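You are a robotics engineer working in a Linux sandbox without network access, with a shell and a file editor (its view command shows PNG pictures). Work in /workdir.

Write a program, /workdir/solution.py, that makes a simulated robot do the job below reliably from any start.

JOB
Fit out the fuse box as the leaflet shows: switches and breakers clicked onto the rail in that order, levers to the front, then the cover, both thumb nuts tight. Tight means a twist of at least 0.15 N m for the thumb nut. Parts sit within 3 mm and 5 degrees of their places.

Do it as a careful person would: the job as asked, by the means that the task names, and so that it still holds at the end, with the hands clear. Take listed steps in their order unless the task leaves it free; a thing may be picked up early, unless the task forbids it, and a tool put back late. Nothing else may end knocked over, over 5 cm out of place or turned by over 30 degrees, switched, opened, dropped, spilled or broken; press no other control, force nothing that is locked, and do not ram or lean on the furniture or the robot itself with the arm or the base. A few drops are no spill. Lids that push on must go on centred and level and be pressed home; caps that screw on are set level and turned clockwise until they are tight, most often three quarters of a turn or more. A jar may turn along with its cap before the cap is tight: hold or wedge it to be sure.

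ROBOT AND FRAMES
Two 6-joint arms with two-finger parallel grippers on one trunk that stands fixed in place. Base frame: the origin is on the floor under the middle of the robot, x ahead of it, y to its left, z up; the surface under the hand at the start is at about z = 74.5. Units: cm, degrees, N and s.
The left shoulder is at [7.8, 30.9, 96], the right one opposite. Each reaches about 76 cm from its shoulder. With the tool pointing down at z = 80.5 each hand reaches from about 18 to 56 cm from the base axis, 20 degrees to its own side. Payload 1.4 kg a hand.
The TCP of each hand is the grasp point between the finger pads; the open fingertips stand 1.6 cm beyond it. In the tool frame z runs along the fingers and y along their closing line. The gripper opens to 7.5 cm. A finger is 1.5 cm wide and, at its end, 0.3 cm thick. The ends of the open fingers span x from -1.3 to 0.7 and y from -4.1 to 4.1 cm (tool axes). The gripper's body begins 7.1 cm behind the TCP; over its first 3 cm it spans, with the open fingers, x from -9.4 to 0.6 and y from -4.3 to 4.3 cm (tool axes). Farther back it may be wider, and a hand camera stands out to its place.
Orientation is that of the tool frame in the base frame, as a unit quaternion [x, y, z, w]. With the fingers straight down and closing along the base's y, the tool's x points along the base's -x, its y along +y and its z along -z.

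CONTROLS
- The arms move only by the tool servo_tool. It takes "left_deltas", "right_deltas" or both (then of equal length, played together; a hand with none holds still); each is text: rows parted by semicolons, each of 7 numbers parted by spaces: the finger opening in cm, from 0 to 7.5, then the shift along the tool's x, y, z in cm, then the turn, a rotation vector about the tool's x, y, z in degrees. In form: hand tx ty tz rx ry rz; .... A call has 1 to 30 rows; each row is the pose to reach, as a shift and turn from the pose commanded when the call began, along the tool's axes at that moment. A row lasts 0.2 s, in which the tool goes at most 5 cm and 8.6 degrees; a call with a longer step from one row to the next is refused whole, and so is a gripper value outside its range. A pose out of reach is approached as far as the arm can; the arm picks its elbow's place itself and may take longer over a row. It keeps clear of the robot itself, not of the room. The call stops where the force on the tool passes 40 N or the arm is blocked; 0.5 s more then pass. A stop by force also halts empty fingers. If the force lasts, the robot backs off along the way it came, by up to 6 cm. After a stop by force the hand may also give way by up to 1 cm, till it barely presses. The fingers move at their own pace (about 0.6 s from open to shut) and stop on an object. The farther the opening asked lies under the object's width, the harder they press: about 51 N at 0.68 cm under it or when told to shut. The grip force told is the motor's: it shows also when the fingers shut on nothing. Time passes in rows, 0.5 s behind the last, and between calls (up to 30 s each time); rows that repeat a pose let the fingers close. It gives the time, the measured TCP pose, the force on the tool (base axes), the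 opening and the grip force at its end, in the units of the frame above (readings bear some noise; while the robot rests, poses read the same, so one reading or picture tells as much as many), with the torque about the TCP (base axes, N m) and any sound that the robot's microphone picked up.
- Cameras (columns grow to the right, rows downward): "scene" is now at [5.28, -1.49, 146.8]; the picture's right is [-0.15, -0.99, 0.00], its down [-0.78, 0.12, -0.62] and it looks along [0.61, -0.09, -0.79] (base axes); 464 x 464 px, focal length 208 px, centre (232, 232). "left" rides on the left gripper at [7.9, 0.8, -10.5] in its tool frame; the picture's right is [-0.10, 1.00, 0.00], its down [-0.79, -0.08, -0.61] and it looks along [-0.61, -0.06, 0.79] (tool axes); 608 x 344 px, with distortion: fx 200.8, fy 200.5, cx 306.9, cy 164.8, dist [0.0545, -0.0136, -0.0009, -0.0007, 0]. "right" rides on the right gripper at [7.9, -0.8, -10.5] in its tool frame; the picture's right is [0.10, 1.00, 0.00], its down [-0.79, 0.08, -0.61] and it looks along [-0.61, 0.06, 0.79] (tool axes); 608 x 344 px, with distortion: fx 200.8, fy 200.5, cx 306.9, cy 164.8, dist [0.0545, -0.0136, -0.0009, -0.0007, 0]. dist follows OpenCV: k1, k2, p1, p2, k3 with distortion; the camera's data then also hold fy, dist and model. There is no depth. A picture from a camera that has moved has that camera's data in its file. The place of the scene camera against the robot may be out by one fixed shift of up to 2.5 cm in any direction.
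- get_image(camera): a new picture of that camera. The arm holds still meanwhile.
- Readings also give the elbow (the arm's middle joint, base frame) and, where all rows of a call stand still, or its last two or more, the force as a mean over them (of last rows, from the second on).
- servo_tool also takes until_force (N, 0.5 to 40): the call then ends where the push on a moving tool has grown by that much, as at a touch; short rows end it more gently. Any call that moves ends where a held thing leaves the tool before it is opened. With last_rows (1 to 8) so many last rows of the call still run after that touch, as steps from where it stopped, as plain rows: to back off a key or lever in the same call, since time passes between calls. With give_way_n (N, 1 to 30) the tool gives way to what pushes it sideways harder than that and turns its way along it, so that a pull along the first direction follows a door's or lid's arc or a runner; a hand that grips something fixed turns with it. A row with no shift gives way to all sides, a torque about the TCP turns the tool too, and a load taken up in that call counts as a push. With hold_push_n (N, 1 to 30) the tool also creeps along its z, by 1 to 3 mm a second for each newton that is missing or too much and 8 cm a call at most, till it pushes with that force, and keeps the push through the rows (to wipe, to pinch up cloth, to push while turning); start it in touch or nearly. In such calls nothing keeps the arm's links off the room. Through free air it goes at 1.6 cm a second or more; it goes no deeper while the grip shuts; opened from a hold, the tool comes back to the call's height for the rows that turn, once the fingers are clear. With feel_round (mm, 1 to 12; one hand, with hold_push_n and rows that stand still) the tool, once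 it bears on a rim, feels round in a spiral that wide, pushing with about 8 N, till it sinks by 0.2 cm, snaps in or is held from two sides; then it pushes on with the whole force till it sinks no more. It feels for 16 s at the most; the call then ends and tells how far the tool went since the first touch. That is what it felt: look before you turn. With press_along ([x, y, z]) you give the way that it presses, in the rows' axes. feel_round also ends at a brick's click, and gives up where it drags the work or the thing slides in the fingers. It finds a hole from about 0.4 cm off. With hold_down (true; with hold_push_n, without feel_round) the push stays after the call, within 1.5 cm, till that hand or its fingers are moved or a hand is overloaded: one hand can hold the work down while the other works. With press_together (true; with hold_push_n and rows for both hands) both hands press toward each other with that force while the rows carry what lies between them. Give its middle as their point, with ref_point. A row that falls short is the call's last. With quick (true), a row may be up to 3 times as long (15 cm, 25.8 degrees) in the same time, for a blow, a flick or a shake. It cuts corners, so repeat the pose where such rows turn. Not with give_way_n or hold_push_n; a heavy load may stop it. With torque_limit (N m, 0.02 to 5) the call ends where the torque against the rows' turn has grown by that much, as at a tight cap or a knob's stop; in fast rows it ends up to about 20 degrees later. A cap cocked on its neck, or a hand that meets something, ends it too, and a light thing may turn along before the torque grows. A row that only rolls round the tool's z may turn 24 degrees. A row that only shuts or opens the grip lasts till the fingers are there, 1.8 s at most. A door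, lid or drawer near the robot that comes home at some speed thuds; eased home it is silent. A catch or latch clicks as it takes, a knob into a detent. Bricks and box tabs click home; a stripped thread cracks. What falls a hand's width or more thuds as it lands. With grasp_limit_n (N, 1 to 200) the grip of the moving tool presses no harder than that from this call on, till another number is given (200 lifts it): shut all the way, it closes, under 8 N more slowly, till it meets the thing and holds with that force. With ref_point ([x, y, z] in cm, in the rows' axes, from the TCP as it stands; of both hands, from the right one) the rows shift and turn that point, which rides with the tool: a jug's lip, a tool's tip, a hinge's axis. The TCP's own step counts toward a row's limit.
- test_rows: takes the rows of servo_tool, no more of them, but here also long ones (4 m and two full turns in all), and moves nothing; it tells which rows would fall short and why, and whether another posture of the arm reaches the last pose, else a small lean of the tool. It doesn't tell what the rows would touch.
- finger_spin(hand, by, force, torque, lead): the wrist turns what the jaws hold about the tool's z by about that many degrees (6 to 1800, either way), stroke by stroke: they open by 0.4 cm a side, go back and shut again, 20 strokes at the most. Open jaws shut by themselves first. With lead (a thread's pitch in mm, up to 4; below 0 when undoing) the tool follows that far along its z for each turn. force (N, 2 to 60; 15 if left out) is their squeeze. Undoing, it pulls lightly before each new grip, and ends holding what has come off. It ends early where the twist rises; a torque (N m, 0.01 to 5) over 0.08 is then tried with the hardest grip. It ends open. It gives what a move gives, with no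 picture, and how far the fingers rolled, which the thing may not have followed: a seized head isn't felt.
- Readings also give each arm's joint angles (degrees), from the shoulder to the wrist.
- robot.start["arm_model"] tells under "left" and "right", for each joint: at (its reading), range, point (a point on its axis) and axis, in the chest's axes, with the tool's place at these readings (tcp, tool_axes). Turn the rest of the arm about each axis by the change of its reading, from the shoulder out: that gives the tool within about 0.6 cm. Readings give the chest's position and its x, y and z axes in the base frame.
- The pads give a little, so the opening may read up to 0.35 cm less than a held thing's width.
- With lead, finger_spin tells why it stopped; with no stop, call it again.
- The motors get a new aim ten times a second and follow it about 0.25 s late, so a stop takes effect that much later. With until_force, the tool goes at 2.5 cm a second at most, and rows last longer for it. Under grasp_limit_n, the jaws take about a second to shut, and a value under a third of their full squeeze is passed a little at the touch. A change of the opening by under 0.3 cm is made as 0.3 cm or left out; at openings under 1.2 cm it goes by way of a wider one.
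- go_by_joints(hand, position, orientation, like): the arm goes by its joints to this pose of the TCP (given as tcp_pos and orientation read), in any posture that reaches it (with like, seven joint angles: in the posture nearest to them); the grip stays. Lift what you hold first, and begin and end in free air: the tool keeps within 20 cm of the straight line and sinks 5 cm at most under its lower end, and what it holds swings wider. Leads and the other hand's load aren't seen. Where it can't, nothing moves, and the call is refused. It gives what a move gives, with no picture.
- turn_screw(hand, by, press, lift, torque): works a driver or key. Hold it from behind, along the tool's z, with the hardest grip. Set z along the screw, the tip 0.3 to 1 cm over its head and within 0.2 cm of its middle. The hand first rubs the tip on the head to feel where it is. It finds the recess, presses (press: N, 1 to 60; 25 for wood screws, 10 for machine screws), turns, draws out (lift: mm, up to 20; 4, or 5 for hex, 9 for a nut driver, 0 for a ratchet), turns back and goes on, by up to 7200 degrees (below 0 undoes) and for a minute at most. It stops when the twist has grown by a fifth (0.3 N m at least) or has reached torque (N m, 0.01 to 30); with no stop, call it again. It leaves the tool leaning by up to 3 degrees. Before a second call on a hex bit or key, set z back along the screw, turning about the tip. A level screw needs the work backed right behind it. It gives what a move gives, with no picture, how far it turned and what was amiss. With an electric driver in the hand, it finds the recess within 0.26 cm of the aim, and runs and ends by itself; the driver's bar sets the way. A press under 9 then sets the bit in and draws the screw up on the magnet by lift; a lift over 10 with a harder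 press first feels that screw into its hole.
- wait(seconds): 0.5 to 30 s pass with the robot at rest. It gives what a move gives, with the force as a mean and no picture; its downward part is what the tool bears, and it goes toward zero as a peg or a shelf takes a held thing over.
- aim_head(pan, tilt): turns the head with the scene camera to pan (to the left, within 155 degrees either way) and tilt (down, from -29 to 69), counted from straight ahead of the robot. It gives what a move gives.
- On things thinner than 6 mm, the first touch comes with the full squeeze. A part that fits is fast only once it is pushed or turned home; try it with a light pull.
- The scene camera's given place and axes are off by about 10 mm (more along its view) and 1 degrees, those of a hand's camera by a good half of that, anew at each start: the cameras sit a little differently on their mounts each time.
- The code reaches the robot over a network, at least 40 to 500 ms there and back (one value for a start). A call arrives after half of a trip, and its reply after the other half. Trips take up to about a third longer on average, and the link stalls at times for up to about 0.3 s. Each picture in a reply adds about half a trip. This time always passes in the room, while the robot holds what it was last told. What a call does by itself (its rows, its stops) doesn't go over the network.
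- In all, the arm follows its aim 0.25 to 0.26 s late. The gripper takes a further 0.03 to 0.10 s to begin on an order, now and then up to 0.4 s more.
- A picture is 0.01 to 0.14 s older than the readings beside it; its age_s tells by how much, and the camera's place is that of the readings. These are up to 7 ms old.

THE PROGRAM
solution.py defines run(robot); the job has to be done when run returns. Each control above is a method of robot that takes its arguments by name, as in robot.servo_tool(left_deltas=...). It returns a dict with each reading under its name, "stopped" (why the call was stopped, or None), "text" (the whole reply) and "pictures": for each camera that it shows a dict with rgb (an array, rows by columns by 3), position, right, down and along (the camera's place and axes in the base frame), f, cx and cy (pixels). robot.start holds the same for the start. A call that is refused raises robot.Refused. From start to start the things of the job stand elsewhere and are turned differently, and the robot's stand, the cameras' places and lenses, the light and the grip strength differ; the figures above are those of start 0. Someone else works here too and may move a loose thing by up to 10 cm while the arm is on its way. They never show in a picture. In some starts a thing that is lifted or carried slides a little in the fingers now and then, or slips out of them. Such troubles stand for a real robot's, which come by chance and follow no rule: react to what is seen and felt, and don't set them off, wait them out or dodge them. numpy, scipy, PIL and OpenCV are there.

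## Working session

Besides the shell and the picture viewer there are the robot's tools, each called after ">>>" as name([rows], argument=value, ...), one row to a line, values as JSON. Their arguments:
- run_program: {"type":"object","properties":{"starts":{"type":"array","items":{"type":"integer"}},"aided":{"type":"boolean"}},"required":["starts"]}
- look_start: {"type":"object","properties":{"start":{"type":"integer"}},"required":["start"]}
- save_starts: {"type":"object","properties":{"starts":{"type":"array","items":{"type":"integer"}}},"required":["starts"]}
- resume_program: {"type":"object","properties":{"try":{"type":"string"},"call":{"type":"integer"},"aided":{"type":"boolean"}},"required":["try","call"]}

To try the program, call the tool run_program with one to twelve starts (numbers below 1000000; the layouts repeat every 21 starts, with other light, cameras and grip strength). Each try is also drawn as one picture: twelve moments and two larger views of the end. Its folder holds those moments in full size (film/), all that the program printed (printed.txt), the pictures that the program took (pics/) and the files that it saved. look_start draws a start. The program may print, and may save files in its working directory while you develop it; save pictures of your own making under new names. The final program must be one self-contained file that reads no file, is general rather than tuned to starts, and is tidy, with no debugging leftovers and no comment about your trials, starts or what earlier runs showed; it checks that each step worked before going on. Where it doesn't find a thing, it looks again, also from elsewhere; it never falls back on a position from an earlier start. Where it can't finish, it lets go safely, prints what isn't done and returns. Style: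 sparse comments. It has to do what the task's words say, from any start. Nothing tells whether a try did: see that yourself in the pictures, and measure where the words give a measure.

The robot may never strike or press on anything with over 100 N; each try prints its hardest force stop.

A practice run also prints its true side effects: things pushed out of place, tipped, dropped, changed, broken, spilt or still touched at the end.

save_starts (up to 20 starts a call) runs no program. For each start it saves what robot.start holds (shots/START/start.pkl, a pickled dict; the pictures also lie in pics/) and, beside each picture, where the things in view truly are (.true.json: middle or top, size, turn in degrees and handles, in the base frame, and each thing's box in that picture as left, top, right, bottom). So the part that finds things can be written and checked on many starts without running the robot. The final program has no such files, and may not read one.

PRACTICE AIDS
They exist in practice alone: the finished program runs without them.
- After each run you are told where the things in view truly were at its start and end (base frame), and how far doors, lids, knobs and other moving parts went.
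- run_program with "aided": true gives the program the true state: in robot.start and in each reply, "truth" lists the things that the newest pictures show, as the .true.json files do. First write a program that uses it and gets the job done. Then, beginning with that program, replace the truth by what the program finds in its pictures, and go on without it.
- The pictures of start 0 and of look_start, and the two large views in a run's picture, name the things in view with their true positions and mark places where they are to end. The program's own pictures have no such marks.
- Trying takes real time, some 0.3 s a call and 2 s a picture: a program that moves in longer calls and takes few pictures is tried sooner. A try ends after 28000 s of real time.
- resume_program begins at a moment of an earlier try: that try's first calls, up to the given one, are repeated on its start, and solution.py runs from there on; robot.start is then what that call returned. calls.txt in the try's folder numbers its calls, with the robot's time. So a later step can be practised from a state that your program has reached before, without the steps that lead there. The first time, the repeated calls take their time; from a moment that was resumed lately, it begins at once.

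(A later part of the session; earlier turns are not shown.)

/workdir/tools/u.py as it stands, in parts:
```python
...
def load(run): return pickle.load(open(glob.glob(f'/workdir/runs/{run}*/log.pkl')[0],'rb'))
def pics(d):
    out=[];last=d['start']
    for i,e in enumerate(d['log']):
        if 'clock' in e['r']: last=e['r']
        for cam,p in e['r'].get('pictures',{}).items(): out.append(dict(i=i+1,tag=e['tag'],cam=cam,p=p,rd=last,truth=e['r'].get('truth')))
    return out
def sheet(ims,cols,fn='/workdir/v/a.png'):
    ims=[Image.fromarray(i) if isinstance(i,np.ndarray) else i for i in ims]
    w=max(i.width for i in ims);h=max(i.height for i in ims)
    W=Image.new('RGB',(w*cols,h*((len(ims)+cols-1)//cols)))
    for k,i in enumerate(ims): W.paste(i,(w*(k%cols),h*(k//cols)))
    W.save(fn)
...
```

View /workdir/start0/pics/000_scene.png

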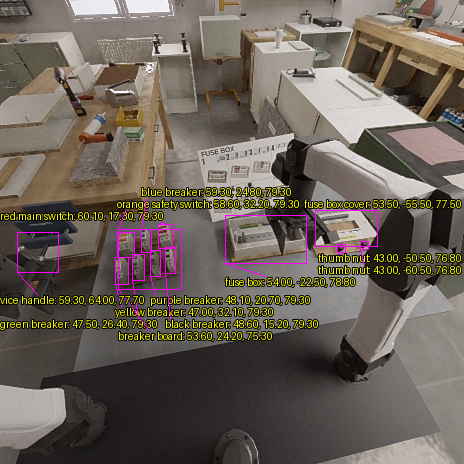

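```bash
cd /workdir; cat tools/m.py tools/lay.py; python3 tools/lay.py; python3 - <<'E'
import sys;sys.path.insert(0,'tools')
from u import *
P=pics(load('005'))
print([(p['i'],p['tag']) for p in P])
D={p['i']:p for p in P}
sheet([D[i]['p']['rgb'] for i in (4,22,31,36,57,62,78,82) if i in D],2)
E
```

```text
import sys,glob
from PIL import Image,ImageDraw
# usage: m.py run scale cols n1 n2 ... 
run=glob.glob(f'/workdir/runs/{sys.argv[1]}*')[0];sc=float(sys.argv[2]);cols=int(sys.argv[3])
ims=[]
for n in sys.argv[4:]:
    crop=None
    if ':' in n: n,c=n.split(':');crop=tuple(map(int,c.split(',')))
    f=glob.glob(f'{run}/pics/{int(n):03d}_*.png')[0]
    im=Image.open(f).convert('RGB')
    if 'scene' not in f: im=im.rotate(180)
    if crop: im=im.crop(crop)
    im=im.resize((int(im.width*sc),int(im.height*sc)),Image.LANCZOS);ImageDraw.Draw(im).text((3,3),n,fill='yellow');ims.append(im)
w=max(i.width for i in ims);h=max(i.height for i in ims)
W=Image.new('RGB',(w*cols,h*((len(ims)+cols-1)//cols)))
for k,i in enumerate(ims): W.paste(i,(w*(k%cols),h*(k//cols)))
W.save('/workdir/v/a.png')
import json,pickle,sys
for s in range(21):
    try: d=pickle.load(open(f'shots/{s}/start.pkl','rb'))
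    except: continue
    th={}
    for c in ['scene','left','right']:
        for t in json.load(open(f'shots/{s}/pics/000_{c}.true.json'))['things']:
            th[(t['name'],tuple(t.get('centre',t.get('top',[]))))]=t
    print('==',s,d['left_tcp_pos'],d['right_tcp_pos'],d['head pan, tilt'],d['chest position'],d['pictures']['scene']['position'],d['pictures']['scene']['f'],d['pictures']['left']['f'])
    for k,t in th.items():
        print('   ',k[0],k[1],t.get('size'),t.get('yaw'),t.get('foot_top_z'))
== 0 [28.29, 42.82, 96.88] [33.0, -21.83, 99.98] [-8.5, 51.9] [0.01, -0.02, 95.99] [  5.28  -1.49 146.8 ] 208.1 200.8
    fuse box cover (53.5, -55.5, 77.5) [27.0, 15.0, 1.9] -90.0 [76.6, 78.5]
    red main switch (60.1, 17.3, 79.3) [3.6, 8.2, 7.3] -84.0 [75.6, 82.9]
    orange safety switch (58.6, 32.2, 79.3) [3.6, 8.2, 7.3] -84.0 [75.6, 82.9]
    purple breaker (48.1, 20.7, 79.3) [1.8, 8.2, 7.3] -84.0 [75.6, 82.9]
    yellow breaker (47.0, 32.1, 79.3) [1.8, 8.2, 7.3] -84.0 [75.6, 82.9]
    blue breaker (59.3, 24.8, 79.3) [1.8, 8.2, 7.3] -84.0 [75.6, 82.9]
    black breaker (48.6, 15.2, 79.3) [1.8, 8.2, 7.3] -84.0 [75.6, 82.9]
    green breaker (47.5, 26.4, 79.3) [1.8, 8.2, 7.3] -84.0 [75.6, 82.9]
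    thumb nut (43.0, -50.5, 76.8) [2.4, 2.4, 2.9] -90.0 [75.4, 78.3]
    thumb nut (43.0, -60.5, 76.8) [2.4, 2.4, 2.9] -90.0 [75.4, 78.3]
    fuse box (54.0, -22.5, 78.8) [30.0, 18.0, 8.5] -90.0 [74.5, 83.0]
    breaker board (53.6, 24.2, 75.3) [22.0, 22.0, 1.6] -84.0 [74.5, 76.1]
    vice handle (59.3, 64.0, 77.7) None None None
== 1 [21.29, 51.14, 97.02] [26.58, -6.34, 101.63] [2.9, 59.2] [-0.01, 0.01, 96.0] [  4.2    0.45 145.61] 217.1 200.8
    fuse box cover (49.3, -36.0, 77.5) [27.0, 15.0, 1.9] -92.0 [76.6, 78.5]
    red main switch (51.6, 36.5, 79.3) [3.6, 8.2, 7.3] -91.0 [75.6, 82.9]
    orange safety switch (52.0, 51.5, 79.3) [3.6, 8.2, 7.3] -91.0 [75.6, 82.9]
    purple breaker (40.1, 41.3, 79.3) [1.8, 8.2, 7.3] -91.0 [75.6, 82.9]
    yellow breaker (40.4, 52.8, 79.3) [1.8, 8.2, 7.3] -91.0 [75.6, 82.9]
    blue breaker (51.8, 44.0, 79.3) [1.8, 8.2, 7.3] -91.0 [75.6, 82.9]
    black breaker (40.0, 35.8, 79.3) [1.8, 8.2, 7.3] -91.0 [75.6, 82.9]
    green breaker (40.3, 47.1, 79.3) [1.8, 8.2, 7.3] -91.0 [75.6, 82.9]
    thumb nut (37.6, -30.5, 76.6) [2.4, 2.4, 2.9] -171.0 [75.4, 77.8]
    thumb nut (35.0, -42.9, 75.6) [2.4, 2.4, 2.9] 179.0 [73.6, 77.6]
    breaker board (46.0, 44.1, 75.3) [22.0, 22.0, 1.6] -91.0 [74.5, 76.1]
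    fuse box (49.0, -2.5, 78.8) [30.0, 18.0, 8.5] -90.0 [74.5, 83.0]
    cover board (47.3, -35.9, 75.5) [29.0, 20.0, 2.1] -92.0 [74.5, 76.6]
== 2 [25.53, 46.95, 96.96] [30.04, -14.62, 97.05] [-0.3, 44.8] [-0.01, -0.01, 96.0] [ 6.390e+00 -6.000e-02  1.481e+02] 201.3 200.8
    fuse box cover (53.5, -46.5, 77.5) [27.0, 15.0, 1.9] -90.0 [76.6, 78.5]
    red main switch (59.0, 26.5, 79.3) [3.6, 8.2, 7.3] -94.0 [75.6, 82.9]
    orange safety switch (60.0, 41.4, 79.3) [3.6, 8.2, 7.3] -94.0 [75.6, 82.9]
    purple breaker (47.8, 31.7, 79.3) [1.8, 8.2, 7.3] -94.0 [75.6, 82.9]
    yellow breaker (48.5, 43.2, 79.3) [1.8, 8.2, 7.3] -94.0 [75.6, 82.9]
    blue breaker (59.5, 33.9, 79.3) [1.8, 8.2, 7.3] -94.0 [75.6, 82.9]
    black breaker (47.4, 26.2, 79.3) [1.8, 8.2, 7.3] -94.0 [75.6, 82.9]
    green breaker (48.1, 37.5, 79.3) [1.8, 8.2, 7.3] -94.0 [75.6, 82.9]
    thumb nut (43.0, -41.5, 76.8) [2.4, 2.4, 2.9] -90.0 [75.4, 78.3]
    thumb nut (43.6, -48.2, 76.6) [2.4, 2.4, 2.9] 0.0 [75.4, 77.8]
    fuse box (54.0, -12.5, 78.8) [30.0, 18.0, 8.5] -90.0 [74.5, 83.0]
    breaker board (53.7, 34.3, 75.3) [22.0, 22.0, 1.6] -94.0 [74.5, 76.1]
    cover board (51.5, -46.5, 75.5) [29.0, 20.0, 2.1] -90.0 [74.5, 76.6]
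== 3 [22.08, 50.38, 102.11] [29.35, -41.48, 96.7] [4.4, 60.6] [-0.0, 0.01, 96.0] [  3.95   0.65 145.4 ] 180.5 200.8
    fuse box cover (54.6, -36.5, 77.5) [27.0, 15.0, 1.9] -91.0 [76.6, 78.5]
    red main switch (58.8, 36.7, 79.3) [3.6, 8.2, 7.3] -90.0 [75.6, 82.9]
    orange safety switch (58.9, 51.7, 79.3) [3.6, 8.2, 7.3] -90.0 [75.6, 82.9]
    purple breaker (47.2, 41.3, 79.3) [1.8, 8.2, 7.3] -90.0 [75.6, 82.9]
    yellow breaker (47.3, 52.8, 79.3) [1.8, 8.2, 7.3] -90.0 [75.6, 82.9]
    blue breaker (58.9, 44.2, 79.3) [1.8, 8.2, 7.3] -90.0 [75.6, 82.9]
    black breaker (47.2, 35.8, 79.3) [1.8, 8.2, 7.3] -90.0 [75.6, 82.9]
    green breaker (47.3, 47.1, 79.3) [1.8, 8.2, 7.3] -90.0 [75.6, 82.9]
    thumb nut (44.2, -31.3, 76.8) [2.4, 2.4, 2.9] -91.0 [75.4, 78.3]
    thumb nut (42.4, -41.2, 76.6) [2.4, 2.4, 2.9] 80.0 [75.2, 78.0]
    cover board (52.6, -36.4, 75.5) [29.0, 20.0, 2.1] -91.0 [74.5, 76.6]
    breaker board (53.1, 44.3, 75.3) [22.0, 22.0, 1.6] -90.0 [74.5, 76.1]
    polishing rag (43.2, -82.9, 96.1) None None None
== 4 [25.48, 47.12, 96.8] [30.35, -13.62, 101.15] [-2.0, 59.1] [-0.02, -0.0, 96.0] [  4.22  -0.3  145.62] 197.0 200.8
    fuse box cover (48.5, -45.5, 77.5) [27.0, 15.0, 1.9] -90.0 [76.6, 78.5]
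    red main switch (55.2, 26.5, 79.3) [3.6, 8.2, 7.3] -90.0 [75.6, 82.9]
    orange safety switch (55.2, 41.5, 79.3) [3.6, 8.2, 7.3] -90.0 [75.6, 82.9]
    purple breaker (43.6, 31.0, 79.3) [1.8, 8.2, 7.3] -90.0 [75.6, 82.9]
    yellow breaker (43.6, 42.5, 79.3) [1.8, 8.2, 7.3] -90.0 [75.6, 82.9]
    blue breaker (55.2, 34.0, 79.3) [1.8, 8.2, 7.3] -90.0 [75.6, 82.9]
    black breaker (43.6, 25.5, 79.3) [1.8, 8.2, 7.3] -90.0 [75.6, 82.9]
    green breaker (43.6, 36.8, 79.3) [1.8, 8.2, 7.3] -90.0 [75.6, 82.9]
    thumb nut (38.0, -40.5, 76.8) [2.4, 2.4, 2.9] -90.0 [75.4, 78.3]
    thumb nut (37.0, -48.3, 76.6) [2.4, 2.4, 2.9] -134.0 [75.4, 77.8]
    fuse box (49.0, -12.5, 78.8) [30.0, 18.0, 8.5] -90.0 [74.5, 83.0]
    breaker board (49.4, 34.0, 75.3) [22.0, 22.0, 1.6] -90.0 [74.5, 76.1]
    vice handle (54.3, 74.0, 77.7) None None None
    cover board (46.5, -45.5, 75.5) [29.0, 20.0, 2.1] -90.0 [74.5, 76.6]
== 5 [23.78, 49.15, 96.96] [28.2, -43.27, 100.12] [0.4, 57.3] [-0.01, 0.02, 95.99] [4.5300e+00 6.0000e-02 1.4591e+02] 233.2 200.8
    fuse box cover (53.5, -40.5, 77.5) [27.0, 15.0, 1.9] -90.0 [76.6, 78.5]
    red main switch (58.5, 31.8, 79.3) [3.6, 8.2, 7.3] -91.0 [75.6, 82.9]
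    orange safety switch (58.7, 46.8, 79.3) [3.6, 8.2, 7.3] -91.0 [75.6, 82.9]
    purple breaker (47.0, 36.5, 79.3) [1.8, 8.2, 7.3] -91.0 [75.6, 82.9]
    yellow breaker (47.1, 48.0, 79.3) [1.8, 8.2, 7.3] -91.0 [75.6, 82.9]
    blue breaker (58.6, 39.3, 79.3) [1.8, 8.2, 7.3] -91.0 [75.6, 82.9]
    black breaker (46.9, 31.0, 79.3) [1.8, 8.2, 7.3] -91.0 [75.6, 82.9]
    green breaker (47.0, 42.3, 79.3) [1.8, 8.2, 7.3] -91.0 [75.6, 82.9]
    thumb nut (43.0, -35.5, 76.8) [2.4, 2.4, 2.9] -90.0 [75.4, 78.3]
    thumb nut (43.0, -45.5, 76.8) [2.4, 2.4, 2.9] -90.0 [75.4, 78.3]
    cover board (51.5, -40.5, 75.5) [29.0, 20.0, 2.1] -90.0 [74.5, 76.6]
    breaker board (52.8, 39.4, 75.3) [22.0, 22.0, 1.6] -91.0 [74.5, 76.1]
== 6 [25.49, 47.09, 96.97] [31.47, -10.98, 97.05] [-1.7, 60.1] [-0.01, 0.0, 96.0] [  4.05  -0.25 145.46] 238.9 200.8
    fuse box cover (53.5, -45.5, 77.5) [27.0, 15.0, 1.9] -90.0 [76.6, 78.5]
    red main switch (59.6, 26.8, 79.3) [3.6, 8.2, 7.3] -90.0 [75.6, 82.9]
    orange safety switch (59.5, 41.8, 79.3) [3.6, 8.2, 7.3] -90.0 [75.6, 82.9]
    purple breaker (47.9, 31.3, 79.3) [1.8, 8.2, 7.3] -90.0 [75.6, 82.9]
    yellow breaker (47.9, 42.8, 79.3) [1.8, 8.2, 7.3] -90.0 [75.6, 82.9]
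    blue breaker (59.5, 34.3, 79.3) [1.8, 8.2, 7.3] -90.0 [75.6, 82.9]
    black breaker (48.0, 25.8, 79.3) [1.8, 8.2, 7.3] -90.0 [75.6, 82.9]
    green breaker (47.9, 37.1, 79.3) [1.8, 8.2, 7.3] -90.0 [75.6, 82.9]
    thumb nut (43.0, -40.5, 76.8) [2.4, 2.4, 2.9] -90.0 [75.4, 78.3]
    thumb nut (43.0, -50.5, 76.8) [2.4, 2.4, 2.9] -90.0 [75.4, 78.3]
    fuse box (54.0, -12.5, 78.8) [30.0, 18.0, 8.5] -90.0 [74.5, 83.0]
    breaker board (53.7, 34.3, 75.3) [22.0, 22.0, 1.6] -90.0 [74.5, 76.1]
== 7 [24.02, 49.22, 96.95] [31.23, -11.82, 97.04] [0.9, 50.2] [-0.0, -0.02, 96.01] [  5.64   0.16 147.1 ] 177.3 200.8
    fuse box cover (53.5, -40.5, 77.5) [27.0, 15.0, 1.9] -90.0 [76.6, 78.5]
    red main switch (59.7, 31.3, 79.3) [3.6, 8.2, 7.3] -91.0 [75.6, 82.9]
    orange safety switch (60.0, 46.3, 79.3) [3.6, 8.2, 7.3] -91.0 [75.6, 82.9]
    purple breaker (48.2, 36.1, 79.3) [1.8, 8.2, 7.3] -91.0 [75.6, 82.9]
    yellow breaker (48.5, 47.6, 79.3) [1.8, 8.2, 7.3] -91.0 [75.6, 82.9]
    blue breaker (59.9, 38.8, 79.3) [1.8, 8.2, 7.3] -91.0 [75.6, 82.9]
    black breaker (48.1, 30.6, 79.3) [1.8, 8.2, 7.3] -91.0 [75.6, 82.9]
    green breaker (48.3, 41.9, 79.3) [1.8, 8.2, 7.3] -91.0 [75.6, 82.9]
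    thumb nut (43.0, -35.5, 76.8) [2.4, 2.4, 2.9] -90.0 [75.4, 78.3]
    thumb nut (43.0, -45.5, 76.8) [2.4, 2.4, 2.9] -90.0 [75.4, 78.3]
    fuse box (54.0, -7.5, 78.8) [30.0, 18.0, 8.5] -90.0 [74.5, 83.0]
    breaker board (54.1, 38.9, 75.3) [22.0, 22.0, 1.6] -91.0 [74.5, 76.1]
    cover board (51.5, -40.5, 75.5) [29.0, 20.0, 2.1] -90.0 [74.5, 76.6]
== 8 [21.91, 51.03, 99.11] [29.21, -41.0, 96.71] [2.0, 53.4] [-0.02, -0.01, 96.01] [  5.16   0.34 146.55] 203.3 200.8
    fuse box cover (48.5, -35.5, 77.5) [27.0, 15.0, 1.9] -90.0 [76.6, 78.5]
    red main switch (53.6, 35.2, 79.3) [3.6, 8.2, 7.3] -91.0 [75.6, 82.9]
    orange safety switch (53.8, 50.2, 79.3) [3.6, 8.2, 7.3] -91.0 [75.6, 82.9]
    purple breaker (42.1, 39.8, 79.3) [1.8, 8.2, 7.3] -91.0 [75.6, 82.9]
    yellow breaker (42.2, 51.3, 79.3) [1.8, 8.2, 7.3] -91.0 [75.6, 82.9]
    blue breaker (53.7, 42.7, 79.3) [1.8, 8.2, 7.3] -91.0 [75.6, 82.9]
    black breaker (42.0, 34.3, 79.3) [1.8, 8.2, 7.3] -91.0 [75.6, 82.9]
    green breaker (42.1, 45.6, 79.3) [1.8, 8.2, 7.3] -91.0 [75.6, 82.9]
    thumb nut (35.9, -31.0, 76.0) [2.4, 2.4, 2.9] 133.0 [74.0, 78.0]
    thumb nut (27.4, -39.6, 75.7) [2.4, 2.4, 2.9] 164.0 [74.2, 77.3]
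    cover board (46.5, -35.5, 75.5) [29.0, 20.0, 2.1] -90.0 [74.5, 76.6]
    breaker board (47.9, 42.8, 75.3) [22.0, 22.0, 1.6] -91.0 [74.5, 76.1]
    polishing rag (38.2, -82.9, 96.1) None None None
== 9 [23.53, 49.33, 96.96] [31.96, -9.55, 97.02] [0.9, 55.8] [-0.0, 0.01, 95.99] [  4.79   0.15 146.15] 205.4 200.8
    fuse box cover (48.5, -40.5, 77.5) [27.0, 15.0, 1.9] -90.0 [76.6, 78.5]
    red main switch (53.4, 32.3, 79.3) [3.6, 8.2, 7.3] -85.0 [75.6, 82.9]
    orange safety switch (52.0, 47.2, 79.3) [3.6, 8.2, 7.3] -85.0 [75.6, 82.9]
    purple breaker (41.5, 35.7, 79.3) [1.8, 8.2, 7.3] -85.0 [75.6, 82.9]
    yellow breaker (40.4, 47.1, 79.3) [1.8, 8.2, 7.3] -85.0 [75.6, 82.9]
    blue breaker (52.7, 39.8, 79.3) [1.8, 8.2, 7.3] -85.0 [75.6, 82.9]
    black breaker (42.0, 30.2, 79.3) [1.8, 8.2, 7.3] -85.0 [75.6, 82.9]
    green breaker (40.9, 41.5, 79.3) [1.8, 8.2, 7.3] -85.0 [75.6, 82.9]
    thumb nut (38.0, -35.5, 76.8) [2.4, 2.4, 2.9] -90.0 [75.4, 78.3]
    thumb nut (38.0, -45.5, 76.8) [2.4, 2.4, 2.9] -90.0 [75.4, 78.3]
    fuse box (49.0, -7.5, 78.8) [30.0, 18.0, 8.5] -90.0 [74.5, 83.0]
    breaker board (47.0, 39.2, 75.3) [22.0, 22.0, 1.6] -85.0 [74.5, 76.1]
    cover board (46.5, -40.5, 75.5) [29.0, 20.0, 2.1] -90.0 [74.5, 76.6]
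== 10 [23.8, 49.36, 98.99] [28.23, -43.19, 97.01] [-1.3, 62.7] [0.0, -0.01, 96.0] [  3.59  -0.18 145.08] 183.7 200.8
    fuse box cover (48.5, -40.5, 77.5) [27.0, 15.0, 1.9] -90.0 [76.6, 78.5]
    red main switch (54.6, 31.4, 79.3) [3.6, 8.2, 7.3] -87.0 [75.6, 82.9]
    orange safety switch (53.9, 46.4, 79.3) [3.6, 8.2, 7.3] -87.0 [75.6, 82.9]
    purple breaker (42.8, 35.3, 79.3) [1.8, 8.2, 7.3] -87.0 [75.6, 82.9]
    yellow breaker (42.2, 46.8, 79.3) [1.8, 8.2, 7.3] -87.0 [75.6, 82.9]
    blue breaker (54.2, 38.9, 79.3) [1.8, 8.2, 7.3] -87.0 [75.6, 82.9]
    black breaker (43.1, 29.8, 79.3) [1.8, 8.2, 7.3] -87.0 [75.6, 82.9]
    green breaker (42.5, 41.1, 79.3) [1.8, 8.2, 7.3] -87.0 [75.6, 82.9]
    thumb nut (38.0, -35.5, 76.8) [2.4, 2.4, 2.9] -90.0 [75.4, 78.3]
    thumb nut (38.0, -45.5, 76.8) [2.4, 2.4, 2.9] -90.0 [75.4, 78.3]
    cover board (46.5, -40.5, 75.5) [29.0, 20.0, 2.1] -90.0 [74.5, 76.6]
    breaker board (48.4, 38.6, 75.3) [22.0, 22.0, 1.6] -87.0 [74.5, 76.1]
== 11 [25.64, 47.11, 101.24] [26.62, -45.37, 100.41] [-2.7, 64.0] [-0.01, 0.0, 96.0] [  3.34  -0.37 144.9 ] 211.9 200.8
    fuse box cover (55.2, -46.4, 77.5) [27.0, 15.0, 1.9] -94.0 [76.6, 78.5]
    red main switch (58.0, 27.7, 79.3) [3.6, 8.2, 7.3] -84.0 [75.6, 82.9]
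    orange safety switch (56.4, 42.6, 79.3) [3.6, 8.2, 7.3] -84.0 [75.6, 82.9]
    purple breaker (46.0, 31.0, 79.3) [1.8, 8.2, 7.3] -84.0 [75.6, 82.9]
    yellow breaker (44.8, 42.4, 79.3) [1.8, 8.2, 7.3] -84.0 [75.6, 82.9]
    blue breaker (57.2, 35.2, 79.3) [1.8, 8.2, 7.3] -84.0 [75.6, 82.9]
    black breaker (46.6, 25.5, 79.3) [1.8, 8.2, 7.3] -84.0 [75.6, 82.9]
    green breaker (45.4, 36.7, 79.3) [1.8, 8.2, 7.3] -84.0 [75.6, 82.9]
    thumb nut (45.0, -40.7, 76.8) [2.4, 2.4, 2.9] -94.0 [75.4, 78.3]
    thumb nut (43.6, -47.6, 76.6) [2.4, 2.4, 2.9] -70.0 [75.4, 77.8]
    cover board (53.2, -46.2, 75.5) [29.0, 20.0, 2.1] -94.0 [74.5, 76.6]
    breaker board (51.4, 34.6, 75.3) [22.0, 22.0, 1.6] -84.0 [74.5, 76.1]
== 12 [21.61, 51.07, 99.39] [26.83, -4.77, 97.09] [5.4, 63.7] [0.01, -0.01, 95.99] [  3.37   0.75 144.94] 176.3 200.8
    fuse box cover (48.5, -35.5, 77.5) [27.0, 15.0, 1.9] -90.0 [76.6, 78.5]
    red main switch (53.9, 36.4, 79.3) [3.6, 8.2, 7.3] -89.0 [75.6, 82.9]
    orange safety switch (53.7, 51.4, 79.3) [3.6, 8.2, 7.3] -89.0 [75.6, 82.9]
    purple breaker (42.2, 40.8, 79.3) [1.8, 8.2, 7.3] -89.0 [75.6, 82.9]
    yellow breaker (42.1, 52.3, 79.3) [1.8, 8.2, 7.3] -89.0 [75.6, 82.9]
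    blue breaker (53.8, 43.9, 79.3) [1.8, 8.2, 7.3] -89.0 [75.6, 82.9]
    black breaker (42.3, 35.3, 79.3) [1.8, 8.2, 7.3] -89.0 [75.6, 82.9]
    green breaker (42.2, 46.6, 79.3) [1.8, 8.2, 7.3] -89.0 [75.6, 82.9]
    thumb nut (38.0, -30.5, 76.8) [2.4, 2.4, 2.9] -90.0 [75.4, 78.3]
    thumb nut (38.0, -40.5, 76.8) [2.4, 2.4, 2.9] -90.0 [75.4, 78.3]
    fuse box (49.0, -2.5, 78.8) [30.0, 18.0, 8.5] -90.0 [74.5, 83.0]
    breaker board (48.0, 43.9, 75.3) [22.0, 22.0, 1.6] -89.0 [74.5, 76.1]
    cover board (46.5, -35.5, 75.5) [29.0, 20.0, 2.1] -90.0 [74.5, 76.6]
== 13 [21.77, 50.35, 99.44] [29.28, -41.19, 96.64] [3.9, 61.6] [-0.0, -0.01, 95.99] [  3.76   0.58 145.24] 180.6 200.8
    fuse box cover (53.5, -35.5, 77.5) [27.0, 15.0, 1.9] -90.0 [76.6, 78.5]
    red main switch (58.3, 37.1, 79.3) [3.6, 8.2, 7.3] -87.0 [75.6, 82.9]
    orange safety switch (57.5, 52.1, 79.3) [3.6, 8.2, 7.3] -87.0 [75.6, 82.9]
    purple breaker (46.5, 41.0, 79.3) [1.8, 8.2, 7.3] -87.0 [75.6, 82.9]
    yellow breaker (45.9, 52.5, 79.3) [1.8, 8.2, 7.3] -87.0 [75.6, 82.9]
    blue breaker (57.9, 44.6, 79.3) [1.8, 8.2, 7.3] -87.0 [75.6, 82.9]
    black breaker (46.8, 35.5, 79.3) [1.8, 8.2, 7.3] -87.0 [75.6, 82.9]
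    green breaker (46.2, 46.8, 79.3) [1.8, 8.2, 7.3] -87.0 [75.6, 82.9]
    thumb nut (43.0, -30.5, 76.8) [2.4, 2.4, 2.9] -90.0 [75.4, 78.3]
    thumb nut (43.0, -40.5, 76.8) [2.4, 2.4, 2.9] -90.0 [75.4, 78.3]
    cover board (51.5, -35.5, 75.5) [29.0, 20.0, 2.1] -90.0 [74.5, 76.6]
    breaker board (52.1, 44.3, 75.3) [22.0, 22.0, 1.6] -87.0 [74.5, 76.1]
    polishing rag (43.2, -82.9, 96.1) None None None
== 14 [23.9, 48.81, 99.51] [28.09, -43.63, 101.23] [0.6, 51.1] [0.01, 0.0, 96.0] [5.5200e+00 1.1000e-01 1.4695e+02] 193.7 200.8
    fuse box cover (53.5, -40.5, 77.5) [27.0, 15.0, 1.9] -90.0 [76.6, 78.5]
    red main switch (59.3, 31.0, 79.3) [3.6, 8.2, 7.3] -90.0 [75.6, 82.9]
    orange safety switch (59.3, 46.0, 79.3) [3.6, 8.2, 7.3] -90.0 [75.6, 82.9]
    purple breaker (47.7, 35.5, 79.3) [1.8, 8.2, 7.3] -90.0 [75.6, 82.9]
    yellow breaker (47.7, 47.0, 79.3) [1.8, 8.2, 7.3] -90.0 [75.6, 82.9]
    blue breaker (59.3, 38.5, 79.3) [1.8, 8.2, 7.3] -90.0 [75.6, 82.9]
    black breaker (47.7, 30.0, 79.3) [1.8, 8.2, 7.3] -90.0 [75.6, 82.9]
    green breaker (47.7, 41.3, 79.3) [1.8, 8.2, 7.3] -90.0 [75.6, 82.9]
    thumb nut (43.0, -35.5, 76.8) [2.4, 2.4, 2.9] -90.0 [75.4, 78.3]
    thumb nut (42.9, -42.5, 76.6) [2.4, 2.4, 2.9] -180.0 [75.4, 77.8]
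    cover board (51.5, -40.5, 75.5) [29.0, 20.0, 2.1] -90.0 [74.5, 76.6]
    breaker board (53.5, 38.5, 75.3) [22.0, 22.0, 1.6] -90.0 [74.5, 76.1]
== 15 [23.68, 49.12, 97.09] [28.05, -43.15, 96.76] [-3.1, 59.5] [0.01, -0.01, 95.98] [  4.15  -0.47 145.56] 201.5 200.8
    fuse box cover (48.5, -40.5, 77.5) [27.0, 15.0, 1.9] -90.0 [76.6, 78.5]
    red main switch (54.3, 31.0, 79.3) [3.6, 8.2, 7.3] -90.0 [75.6, 82.9]
    orange safety switch (54.3, 46.0, 79.3) [3.6, 8.2, 7.3] -90.0 [75.6, 82.9]
    purple breaker (42.7, 35.5, 79.3) [1.8, 8.2, 7.3] -90.0 [75.6, 82.9]
    yellow breaker (42.7, 47.0, 79.3) [1.8, 8.2, 7.3] -90.0 [75.6, 82.9]
    blue breaker (54.3, 38.5, 79.3) [1.8, 8.2, 7.3] -90.0 [75.6, 82.9]
    black breaker (42.7, 30.0, 79.3) [1.8, 8.2, 7.3] -90.0 [75.6, 82.9]
    green breaker (42.7, 41.3, 79.3) [1.8, 8.2, 7.3] -90.0 [75.6, 82.9]
    thumb nut (38.0, -35.5, 76.8) [2.4, 2.4, 2.9] -90.0 [75.4, 78.3]
    thumb nut (38.0, -45.5, 76.8) [2.4, 2.4, 2.9] -90.0 [75.4, 78.3]
    cover board (46.5, -40.5, 75.5) [29.0, 20.0, 2.1] -90.0 [74.5, 76.6]
    breaker board (48.5, 38.5, 75.3) [22.0, 22.0, 1.6] -90.0 [74.5, 76.1]
== 16 [25.78, 46.94, 96.93] [29.97, -14.85, 97.03] [-3.2, 49.1] [0.0, -0.0, 95.99] [  5.8   -0.58 147.31] 226.9 200.8
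    fuse box cover (53.5, -45.5, 77.5) [27.0, 15.0, 1.9] -90.0 [76.6, 78.5]
    red main switch (59.7, 26.2, 79.3) [3.6, 8.2, 7.3] -87.0 [75.6, 82.9]
    orange safety switch (58.9, 41.1, 79.3) [3.6, 8.2, 7.3] -87.0 [75.6, 82.9]
    purple breaker (47.9, 30.0, 79.3) [1.8, 8.2, 7.3] -87.0 [75.6, 82.9]
    yellow breaker (47.3, 41.5, 79.3) [1.8, 8.2, 7.3] -87.0 [75.6, 82.9]
    blue breaker (59.3, 33.6, 79.3) [1.8, 8.2, 7.3] -87.0 [75.6, 82.9]
    black breaker (48.2, 24.5, 79.3) [1.8, 8.2, 7.3] -87.0 [75.6, 82.9]
    green breaker (47.6, 35.8, 79.3) [1.8, 8.2, 7.3] -87.0 [75.6, 82.9]
    thumb nut (43.0, -40.5, 76.8) [2.4, 2.4, 2.9] -90.0 [75.4, 78.3]
    thumb nut (43.0, -50.5, 76.8) [2.4, 2.4, 2.9] -90.0 [75.4, 78.3]
    fuse box (54.0, -12.5, 78.8) [30.0, 18.0, 8.5] -90.0 [74.5, 83.0]
    breaker board (53.5, 33.3, 75.3) [22.0, 22.0, 1.6] -87.0 [74.5, 76.1]
    cover board (51.5, -45.5, 75.5) [29.0, 20.0, 2.1] -90.0 [74.5, 76.6]
== 17 [23.69, 49.12, 97.02] [28.25, -43.24, 96.88] [-2.5, 46.3] [-0.01, -0.0, 95.99] [  6.19  -0.47 147.83] 186.5 200.8
    fuse box cover (48.5, -40.5, 77.5) [27.0, 15.0, 1.9] -90.0 [76.6, 78.5]
    red main switch (54.3, 31.0, 79.3) [3.6, 8.2, 7.3] -90.0 [75.6, 82.9]
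    orange safety switch (54.3, 46.0, 79.3) [3.6, 8.2, 7.3] -90.0 [75.6, 82.9]
    purple breaker (42.7, 35.5, 79.3) [1.8, 8.2, 7.3] -90.0 [75.6, 82.9]
    yellow breaker (42.7, 47.0, 79.3) [1.8, 8.2, 7.3] -90.0 [75.6, 82.9]
    blue breaker (54.3, 38.5, 79.3) [1.8, 8.2, 7.3] -90.0 [75.6, 82.9]
    black breaker (42.7, 30.0, 79.3) [1.8, 8.2, 7.3] -90.0 [75.6, 82.9]
    green breaker (42.7, 41.3, 79.3) [1.8, 8.2, 7.3] -90.0 [75.6, 82.9]
    thumb nut (38.0, -35.5, 76.8) [2.4, 2.4, 2.9] -90.0 [75.4, 78.3]
    thumb nut (38.0, -45.5, 76.8) [2.4, 2.4, 2.9] -90.0 [75.4, 78.3]
    cover board (46.5, -40.5, 75.5) [29.0, 20.0, 2.1] -90.0 [74.5, 76.6]
    breaker board (48.5, 38.5, 75.3) [22.0, 22.0, 1.6] -90.0 [74.5, 76.1]
== 18 [27.21, 45.22, 96.97] [34.19, -19.62, 97.01] [-8.4, 52.1] [0.0, 0.02, 96.0] [  5.26  -1.46 146.78] 213.6 200.8
    fuse box cover (53.5, -50.5, 77.5) [27.0, 15.0, 1.9] -90.0 [76.6, 78.5]
    red main switch (60.0, 22.3, 79.3) [3.6, 8.2, 7.3] -87.0 [75.6, 82.9]
    orange safety switch (59.3, 37.3, 79.3) [3.6, 8.2, 7.3] -87.0 [75.6, 82.9]
    purple breaker (48.2, 26.3, 79.3) [1.8, 8.2, 7.3] -87.0 [75.6, 82.9]
    yellow breaker (47.7, 37.7, 79.3) [1.8, 8.2, 7.3] -87.0 [75.6, 82.9]
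    blue breaker (59.7, 29.8, 79.3) [1.8, 8.2, 7.3] -87.0 [75.6, 82.9]
    black breaker (48.5, 20.8, 79.3) [1.8, 8.2, 7.3] -87.0 [75.6, 82.9]
    green breaker (48.0, 32.0, 79.3) [1.8, 8.2, 7.3] -87.0 [75.6, 82.9]
    thumb nut (43.0, -45.5, 76.8) [2.4, 2.4, 2.9] -90.0 [75.4, 78.3]
    thumb nut (38.0, -56.9, 75.7) [2.4, 2.4, 2.9] 52.0 [74.0, 77.4]
    fuse box (54.0, -17.5, 78.8) [30.0, 18.0, 8.5] -90.0 [74.5, 83.0]
    breaker board (53.9, 29.5, 75.3) [22.0, 22.0, 1.6] -87.0 [74.5, 76.1]
    cover board (51.5, -50.5, 75.5) [29.0, 20.0, 2.1] -90.0 [74.5, 76.6]
    vice handle (59.3, 69.0, 77.7) None None None
== 19 [23.79, 48.81, 102.37] [31.79, -9.48, 97.05] [3.8, 66.6] [-0.02, -0.01, 95.99] [  2.83   0.49 144.55] 173.3 200.8
    fuse box cover (53.5, -40.5, 77.5) [27.0, 15.0, 1.9] -90.0 [76.6, 78.5]
    red main switch (58.6, 32.0, 79.3) [3.6, 8.2, 7.3] -85.0 [75.6, 82.9]
    orange safety switch (57.4, 46.9, 79.3) [3.6, 8.2, 7.3] -85.0 [75.6, 82.9]
    purple breaker (46.7, 35.5, 79.3) [1.8, 8.2, 7.3] -85.0 [75.6, 82.9]
    yellow breaker (45.7, 47.0, 79.3) [1.8, 8.2, 7.3] -85.0 [75.6, 82.9]
    blue breaker (58.0, 39.5, 79.3) [1.8, 8.2, 7.3] -85.0 [75.6, 82.9]
    black breaker (47.2, 30.0, 79.3) [1.8, 8.2, 7.3] -85.0 [75.6, 82.9]
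    green breaker (46.2, 41.3, 79.3) [1.8, 8.2, 7.3] -85.0 [75.6, 82.9]
    thumb nut (43.0, -35.5, 76.8) [2.4, 2.4, 2.9] -90.0 [75.4, 78.3]
    thumb nut (43.0, -45.5, 76.8) [2.4, 2.4, 2.9] -90.0 [75.4, 78.3]
    fuse box (54.0, -7.5, 78.8) [30.0, 18.0, 8.5] -90.0 [74.5, 83.0]
    breaker board (52.2, 39.0, 75.3) [22.0, 22.0, 1.6] -85.0 [74.5, 76.1]
    cover board (51.5, -40.5, 75.5) [29.0, 20.0, 2.1] -90.0 [74.5, 76.6]
== 20 [25.71, 46.77, 96.9] [26.5, -45.61, 101.78] [-3.9, 43.4] [0.01, 0.0, 95.99] [  6.55  -0.76 148.39] 194.3 200.8
    fuse box cover (53.5, -45.5, 77.5) [27.0, 15.0, 1.9] -90.0 [76.6, 78.5]
    red main switch (59.7, 25.7, 79.3) [3.6, 8.2, 7.3] -89.0 [75.6, 82.9]
    orange safety switch (59.5, 40.7, 79.3) [3.6, 8.2, 7.3] -89.0 [75.6, 82.9]
    purple breaker (48.0, 30.0, 79.3) [1.8, 8.2, 7.3] -89.0 [75.6, 82.9]
    yellow breaker (47.9, 41.5, 79.3) [1.8, 8.2, 7.3] -89.0 [75.6, 82.9]
    blue breaker (59.6, 33.2, 79.3) [1.8, 8.2, 7.3] -89.0 [75.6, 82.9]
    black breaker (48.1, 24.5, 79.3) [1.8, 8.2, 7.3] -89.0 [75.6, 82.9]
    green breaker (48.0, 35.8, 79.3) [1.8, 8.2, 7.3] -89.0 [75.6, 82.9]
    thumb nut (43.0, -40.5, 76.8) [2.4, 2.4, 2.9] -90.0 [75.4, 78.3]
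    thumb nut (43.0, -50.5, 76.8) [2.4, 2.4, 2.9] -90.0 [75.4, 78.3]
    cover board (51.5, -45.5, 75.5) [29.0, 20.0, 2.1] -90.0 [74.5, 76.6]
    breaker board (53.8, 33.1, 75.3) [22.0, 22.0, 1.6] -89.0 [74.5, 76.1]
[(2, 'cover'), (4, 'cover'), (6, 'cover'), (8, 'cover'), (10, 'cover'), (12, 'cover'), (14, 'cover'), (16, 'nut'), (18, 'nut'), (20, 'nut'), (22, 'nut'), (24, 'up'), (26, 'box'), (28, 'box'), (30, 'box'), (32, 'box'), (34, 'box'), (36, 'box'), (38, 'box'), (40, 'box'), (42, 'box'), (44, 'box'), (46, 'away'), (48, 'brk'), (50, 'brk'), (52, 'brk'), (54, 'brk'), (56, 'brk'), (58, 'brk'), (60, 'brk'), (62, 'grip'), (64, 'grip'), (66, 'grip'), (67, 'shut'), (69, 'grip'), (70, '4.5'), (72, '1.8'), (74, 'grip'), (75, '')]
```

View /workdir/v/a.png

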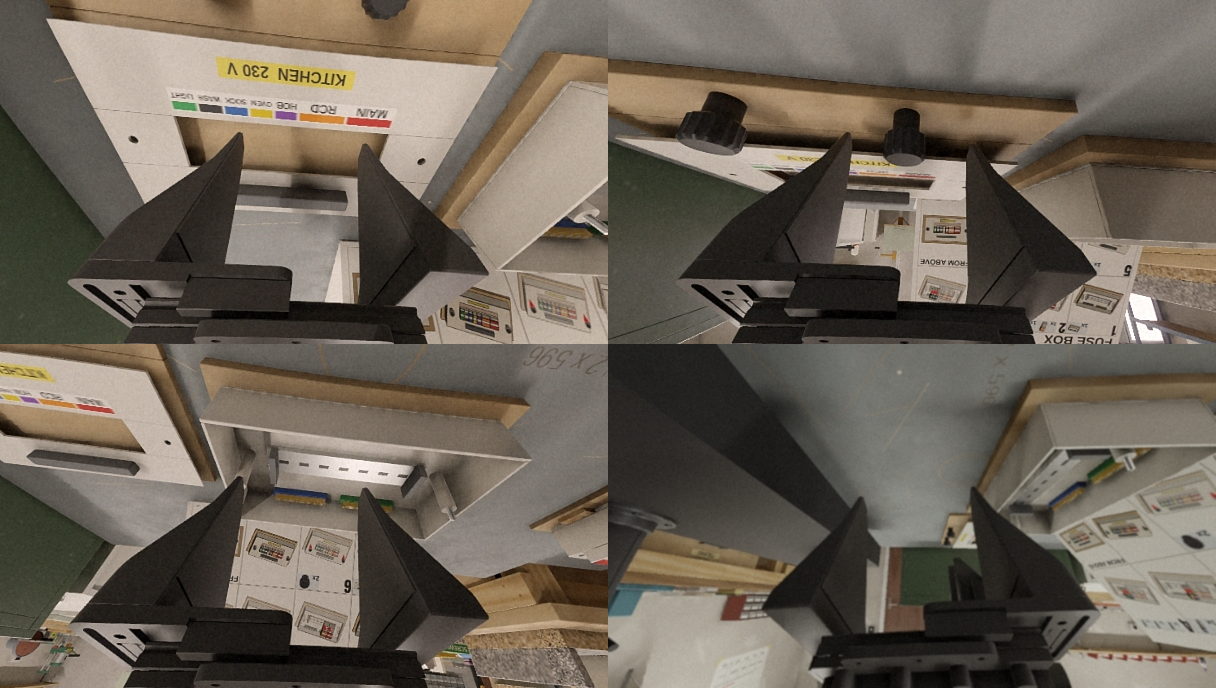

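```bash
cd /workdir; python3 - <<'E'
import pickle,numpy as np
np.set_printoptions(precision=2,suppress=True,linewidth=200)
d=pickle.load(open('shots/15/start.pkl','rb'))
print([k for k in d])
for s in('left','right'):
    m=d['arm_model'][s]
    for k in m: print(s,k,np.array(m[k]).tolist())
print(d['text'][:1500])
E
```

```text
['stopped', 'text', 'clock', 'left_tcp_pos', 'left_orientation', 'left_force', 'left_wrist_torque', 'left_grip_width', 'left_grasp_force', 'left_joint angles', 'left_elbow', 'right_tcp_pos', 'right_orientation', 'right_force', 'right_wrist_torque', 'right_grip_width', 'right_grasp_force', 'right_joint angles', 'right_elbow', 'chest position', 'chest axes', 'head pan, tilt', 'pictures', 'arm_model']
left at [-40.59, 4.2, 0.0, 102.36, 73.24, 90.51, -40.59]
left range [[-148.0, 173.0], [-88.0, 118.0], [0.0, 0.0], [2.0, 175.0], [-88.0, 88.0], [2.0, 178.0], [-118.0, 118.0]]
left point [[6.0, 30.0, -4.09], [7.52, 31.3, 0.0], [7.52, 31.3, 0.0], [8.99, 32.56, 26.33], [28.12, 48.95, 25.1], [31.14, 51.54, 17.71], [28.13, 49.0, 14.17]]
left axis [[0.0, 0.0, -1.0], [-0.6506, 0.7594, 0.0], [0.0, 0.0, 0.0], [-0.6506, 0.7594, 0.0], [-0.6506, 0.7594, 0.0], [0.7594, 0.6506, 0.0034], [0.0032, -0.0089, 1.0]]
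left slides [False, False, False, False, False, False, False]
left tcp [23.68, 49.12, 1.08]
left tool_axes [[-1.0, 0.0, 0.0032], [0.0, 1.0, 0.0089], [-0.0032, 0.0089, -1.0]]
right at [-26.01, 5.08, 0.0, 102.14, 72.71, 90.76, -26.1]
right range [[-148.0, 173.0], [-88.0, 118.0], [0.0, 0.0], [2.0, 175.0], [-88.0, 88.0], [2.0, 178.0], [-118.0, 118.0]]
right point [[6.0, -30.0, -4.09], [7.8, -30.87, 0.0], [7.8, -30.87, 0.0], [9.9, -31.9, 26.3], [32.53, -42.94, 24.77], [36.08, -44.68, 17.38], [32.52, -42.99, 13.84]]
right axis [[0.0, 0.0, 1.0], [0.4385, 0.8987, 0.0], [0.0, 0.0, 0.0], [0.4385, 0.8987, 0.0], [0.4385, 0.8987, 0.0], [-0.8987, 0.4385, -0.001], [-0.0049, -0.0124, -0.9999]]
right slides [False, False, False, False, False, False, False]
right tcp [28.05, -43.16, 0.76]
right tool_axes [[-1.0, -0.0016, 0.0049], [-0.0016, 0.9999, -0.0124], [-0.0049, -0.0124, -0.9999]]
clock: 0.0
left_tcp_pos: [23.68, 49.12, 97.09]
left_orientation: [0.0, 1.0, 0.004, -0.002]
left_force: [-0.1, -0.4, 0.3]
left_wrist_torque: [-0.01, -0.02, 0.0]
left_grip_width: 7.49
left_grasp_force: 0.1
left_joint angles: [-40.6, 4.2, 0.0, 102.4, 73.2, 90.5, -40.6]
left_elbow: [9.01, 32.61, 122.3]
right_tcp_pos: [28.05, -43.15, 96.76]
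right_orientation: [-0.001, 1.0, -0.006, -0.003]
right_force: [0.4, -0.5, 0.4]
right_wrist_torque: [0.02, 0.01, -0.02]
right_grip_width: 7.49
right_grasp_force: 0.1
right_joint angles: [-26.0, 5.1, 0.0, 102.1, 72.7, 90.8, -26.1]
right_elbow: [9.9, -31.9, 122.3]
chest position: [0.01, -0.01, 95.98]
chest axes: [[1.0, 0.0, 0.0], [0.0, 1.0, 0.0], [0.0, 0.0, 1.0]]
head pan, tilt: [-3.1, 59.5]
```

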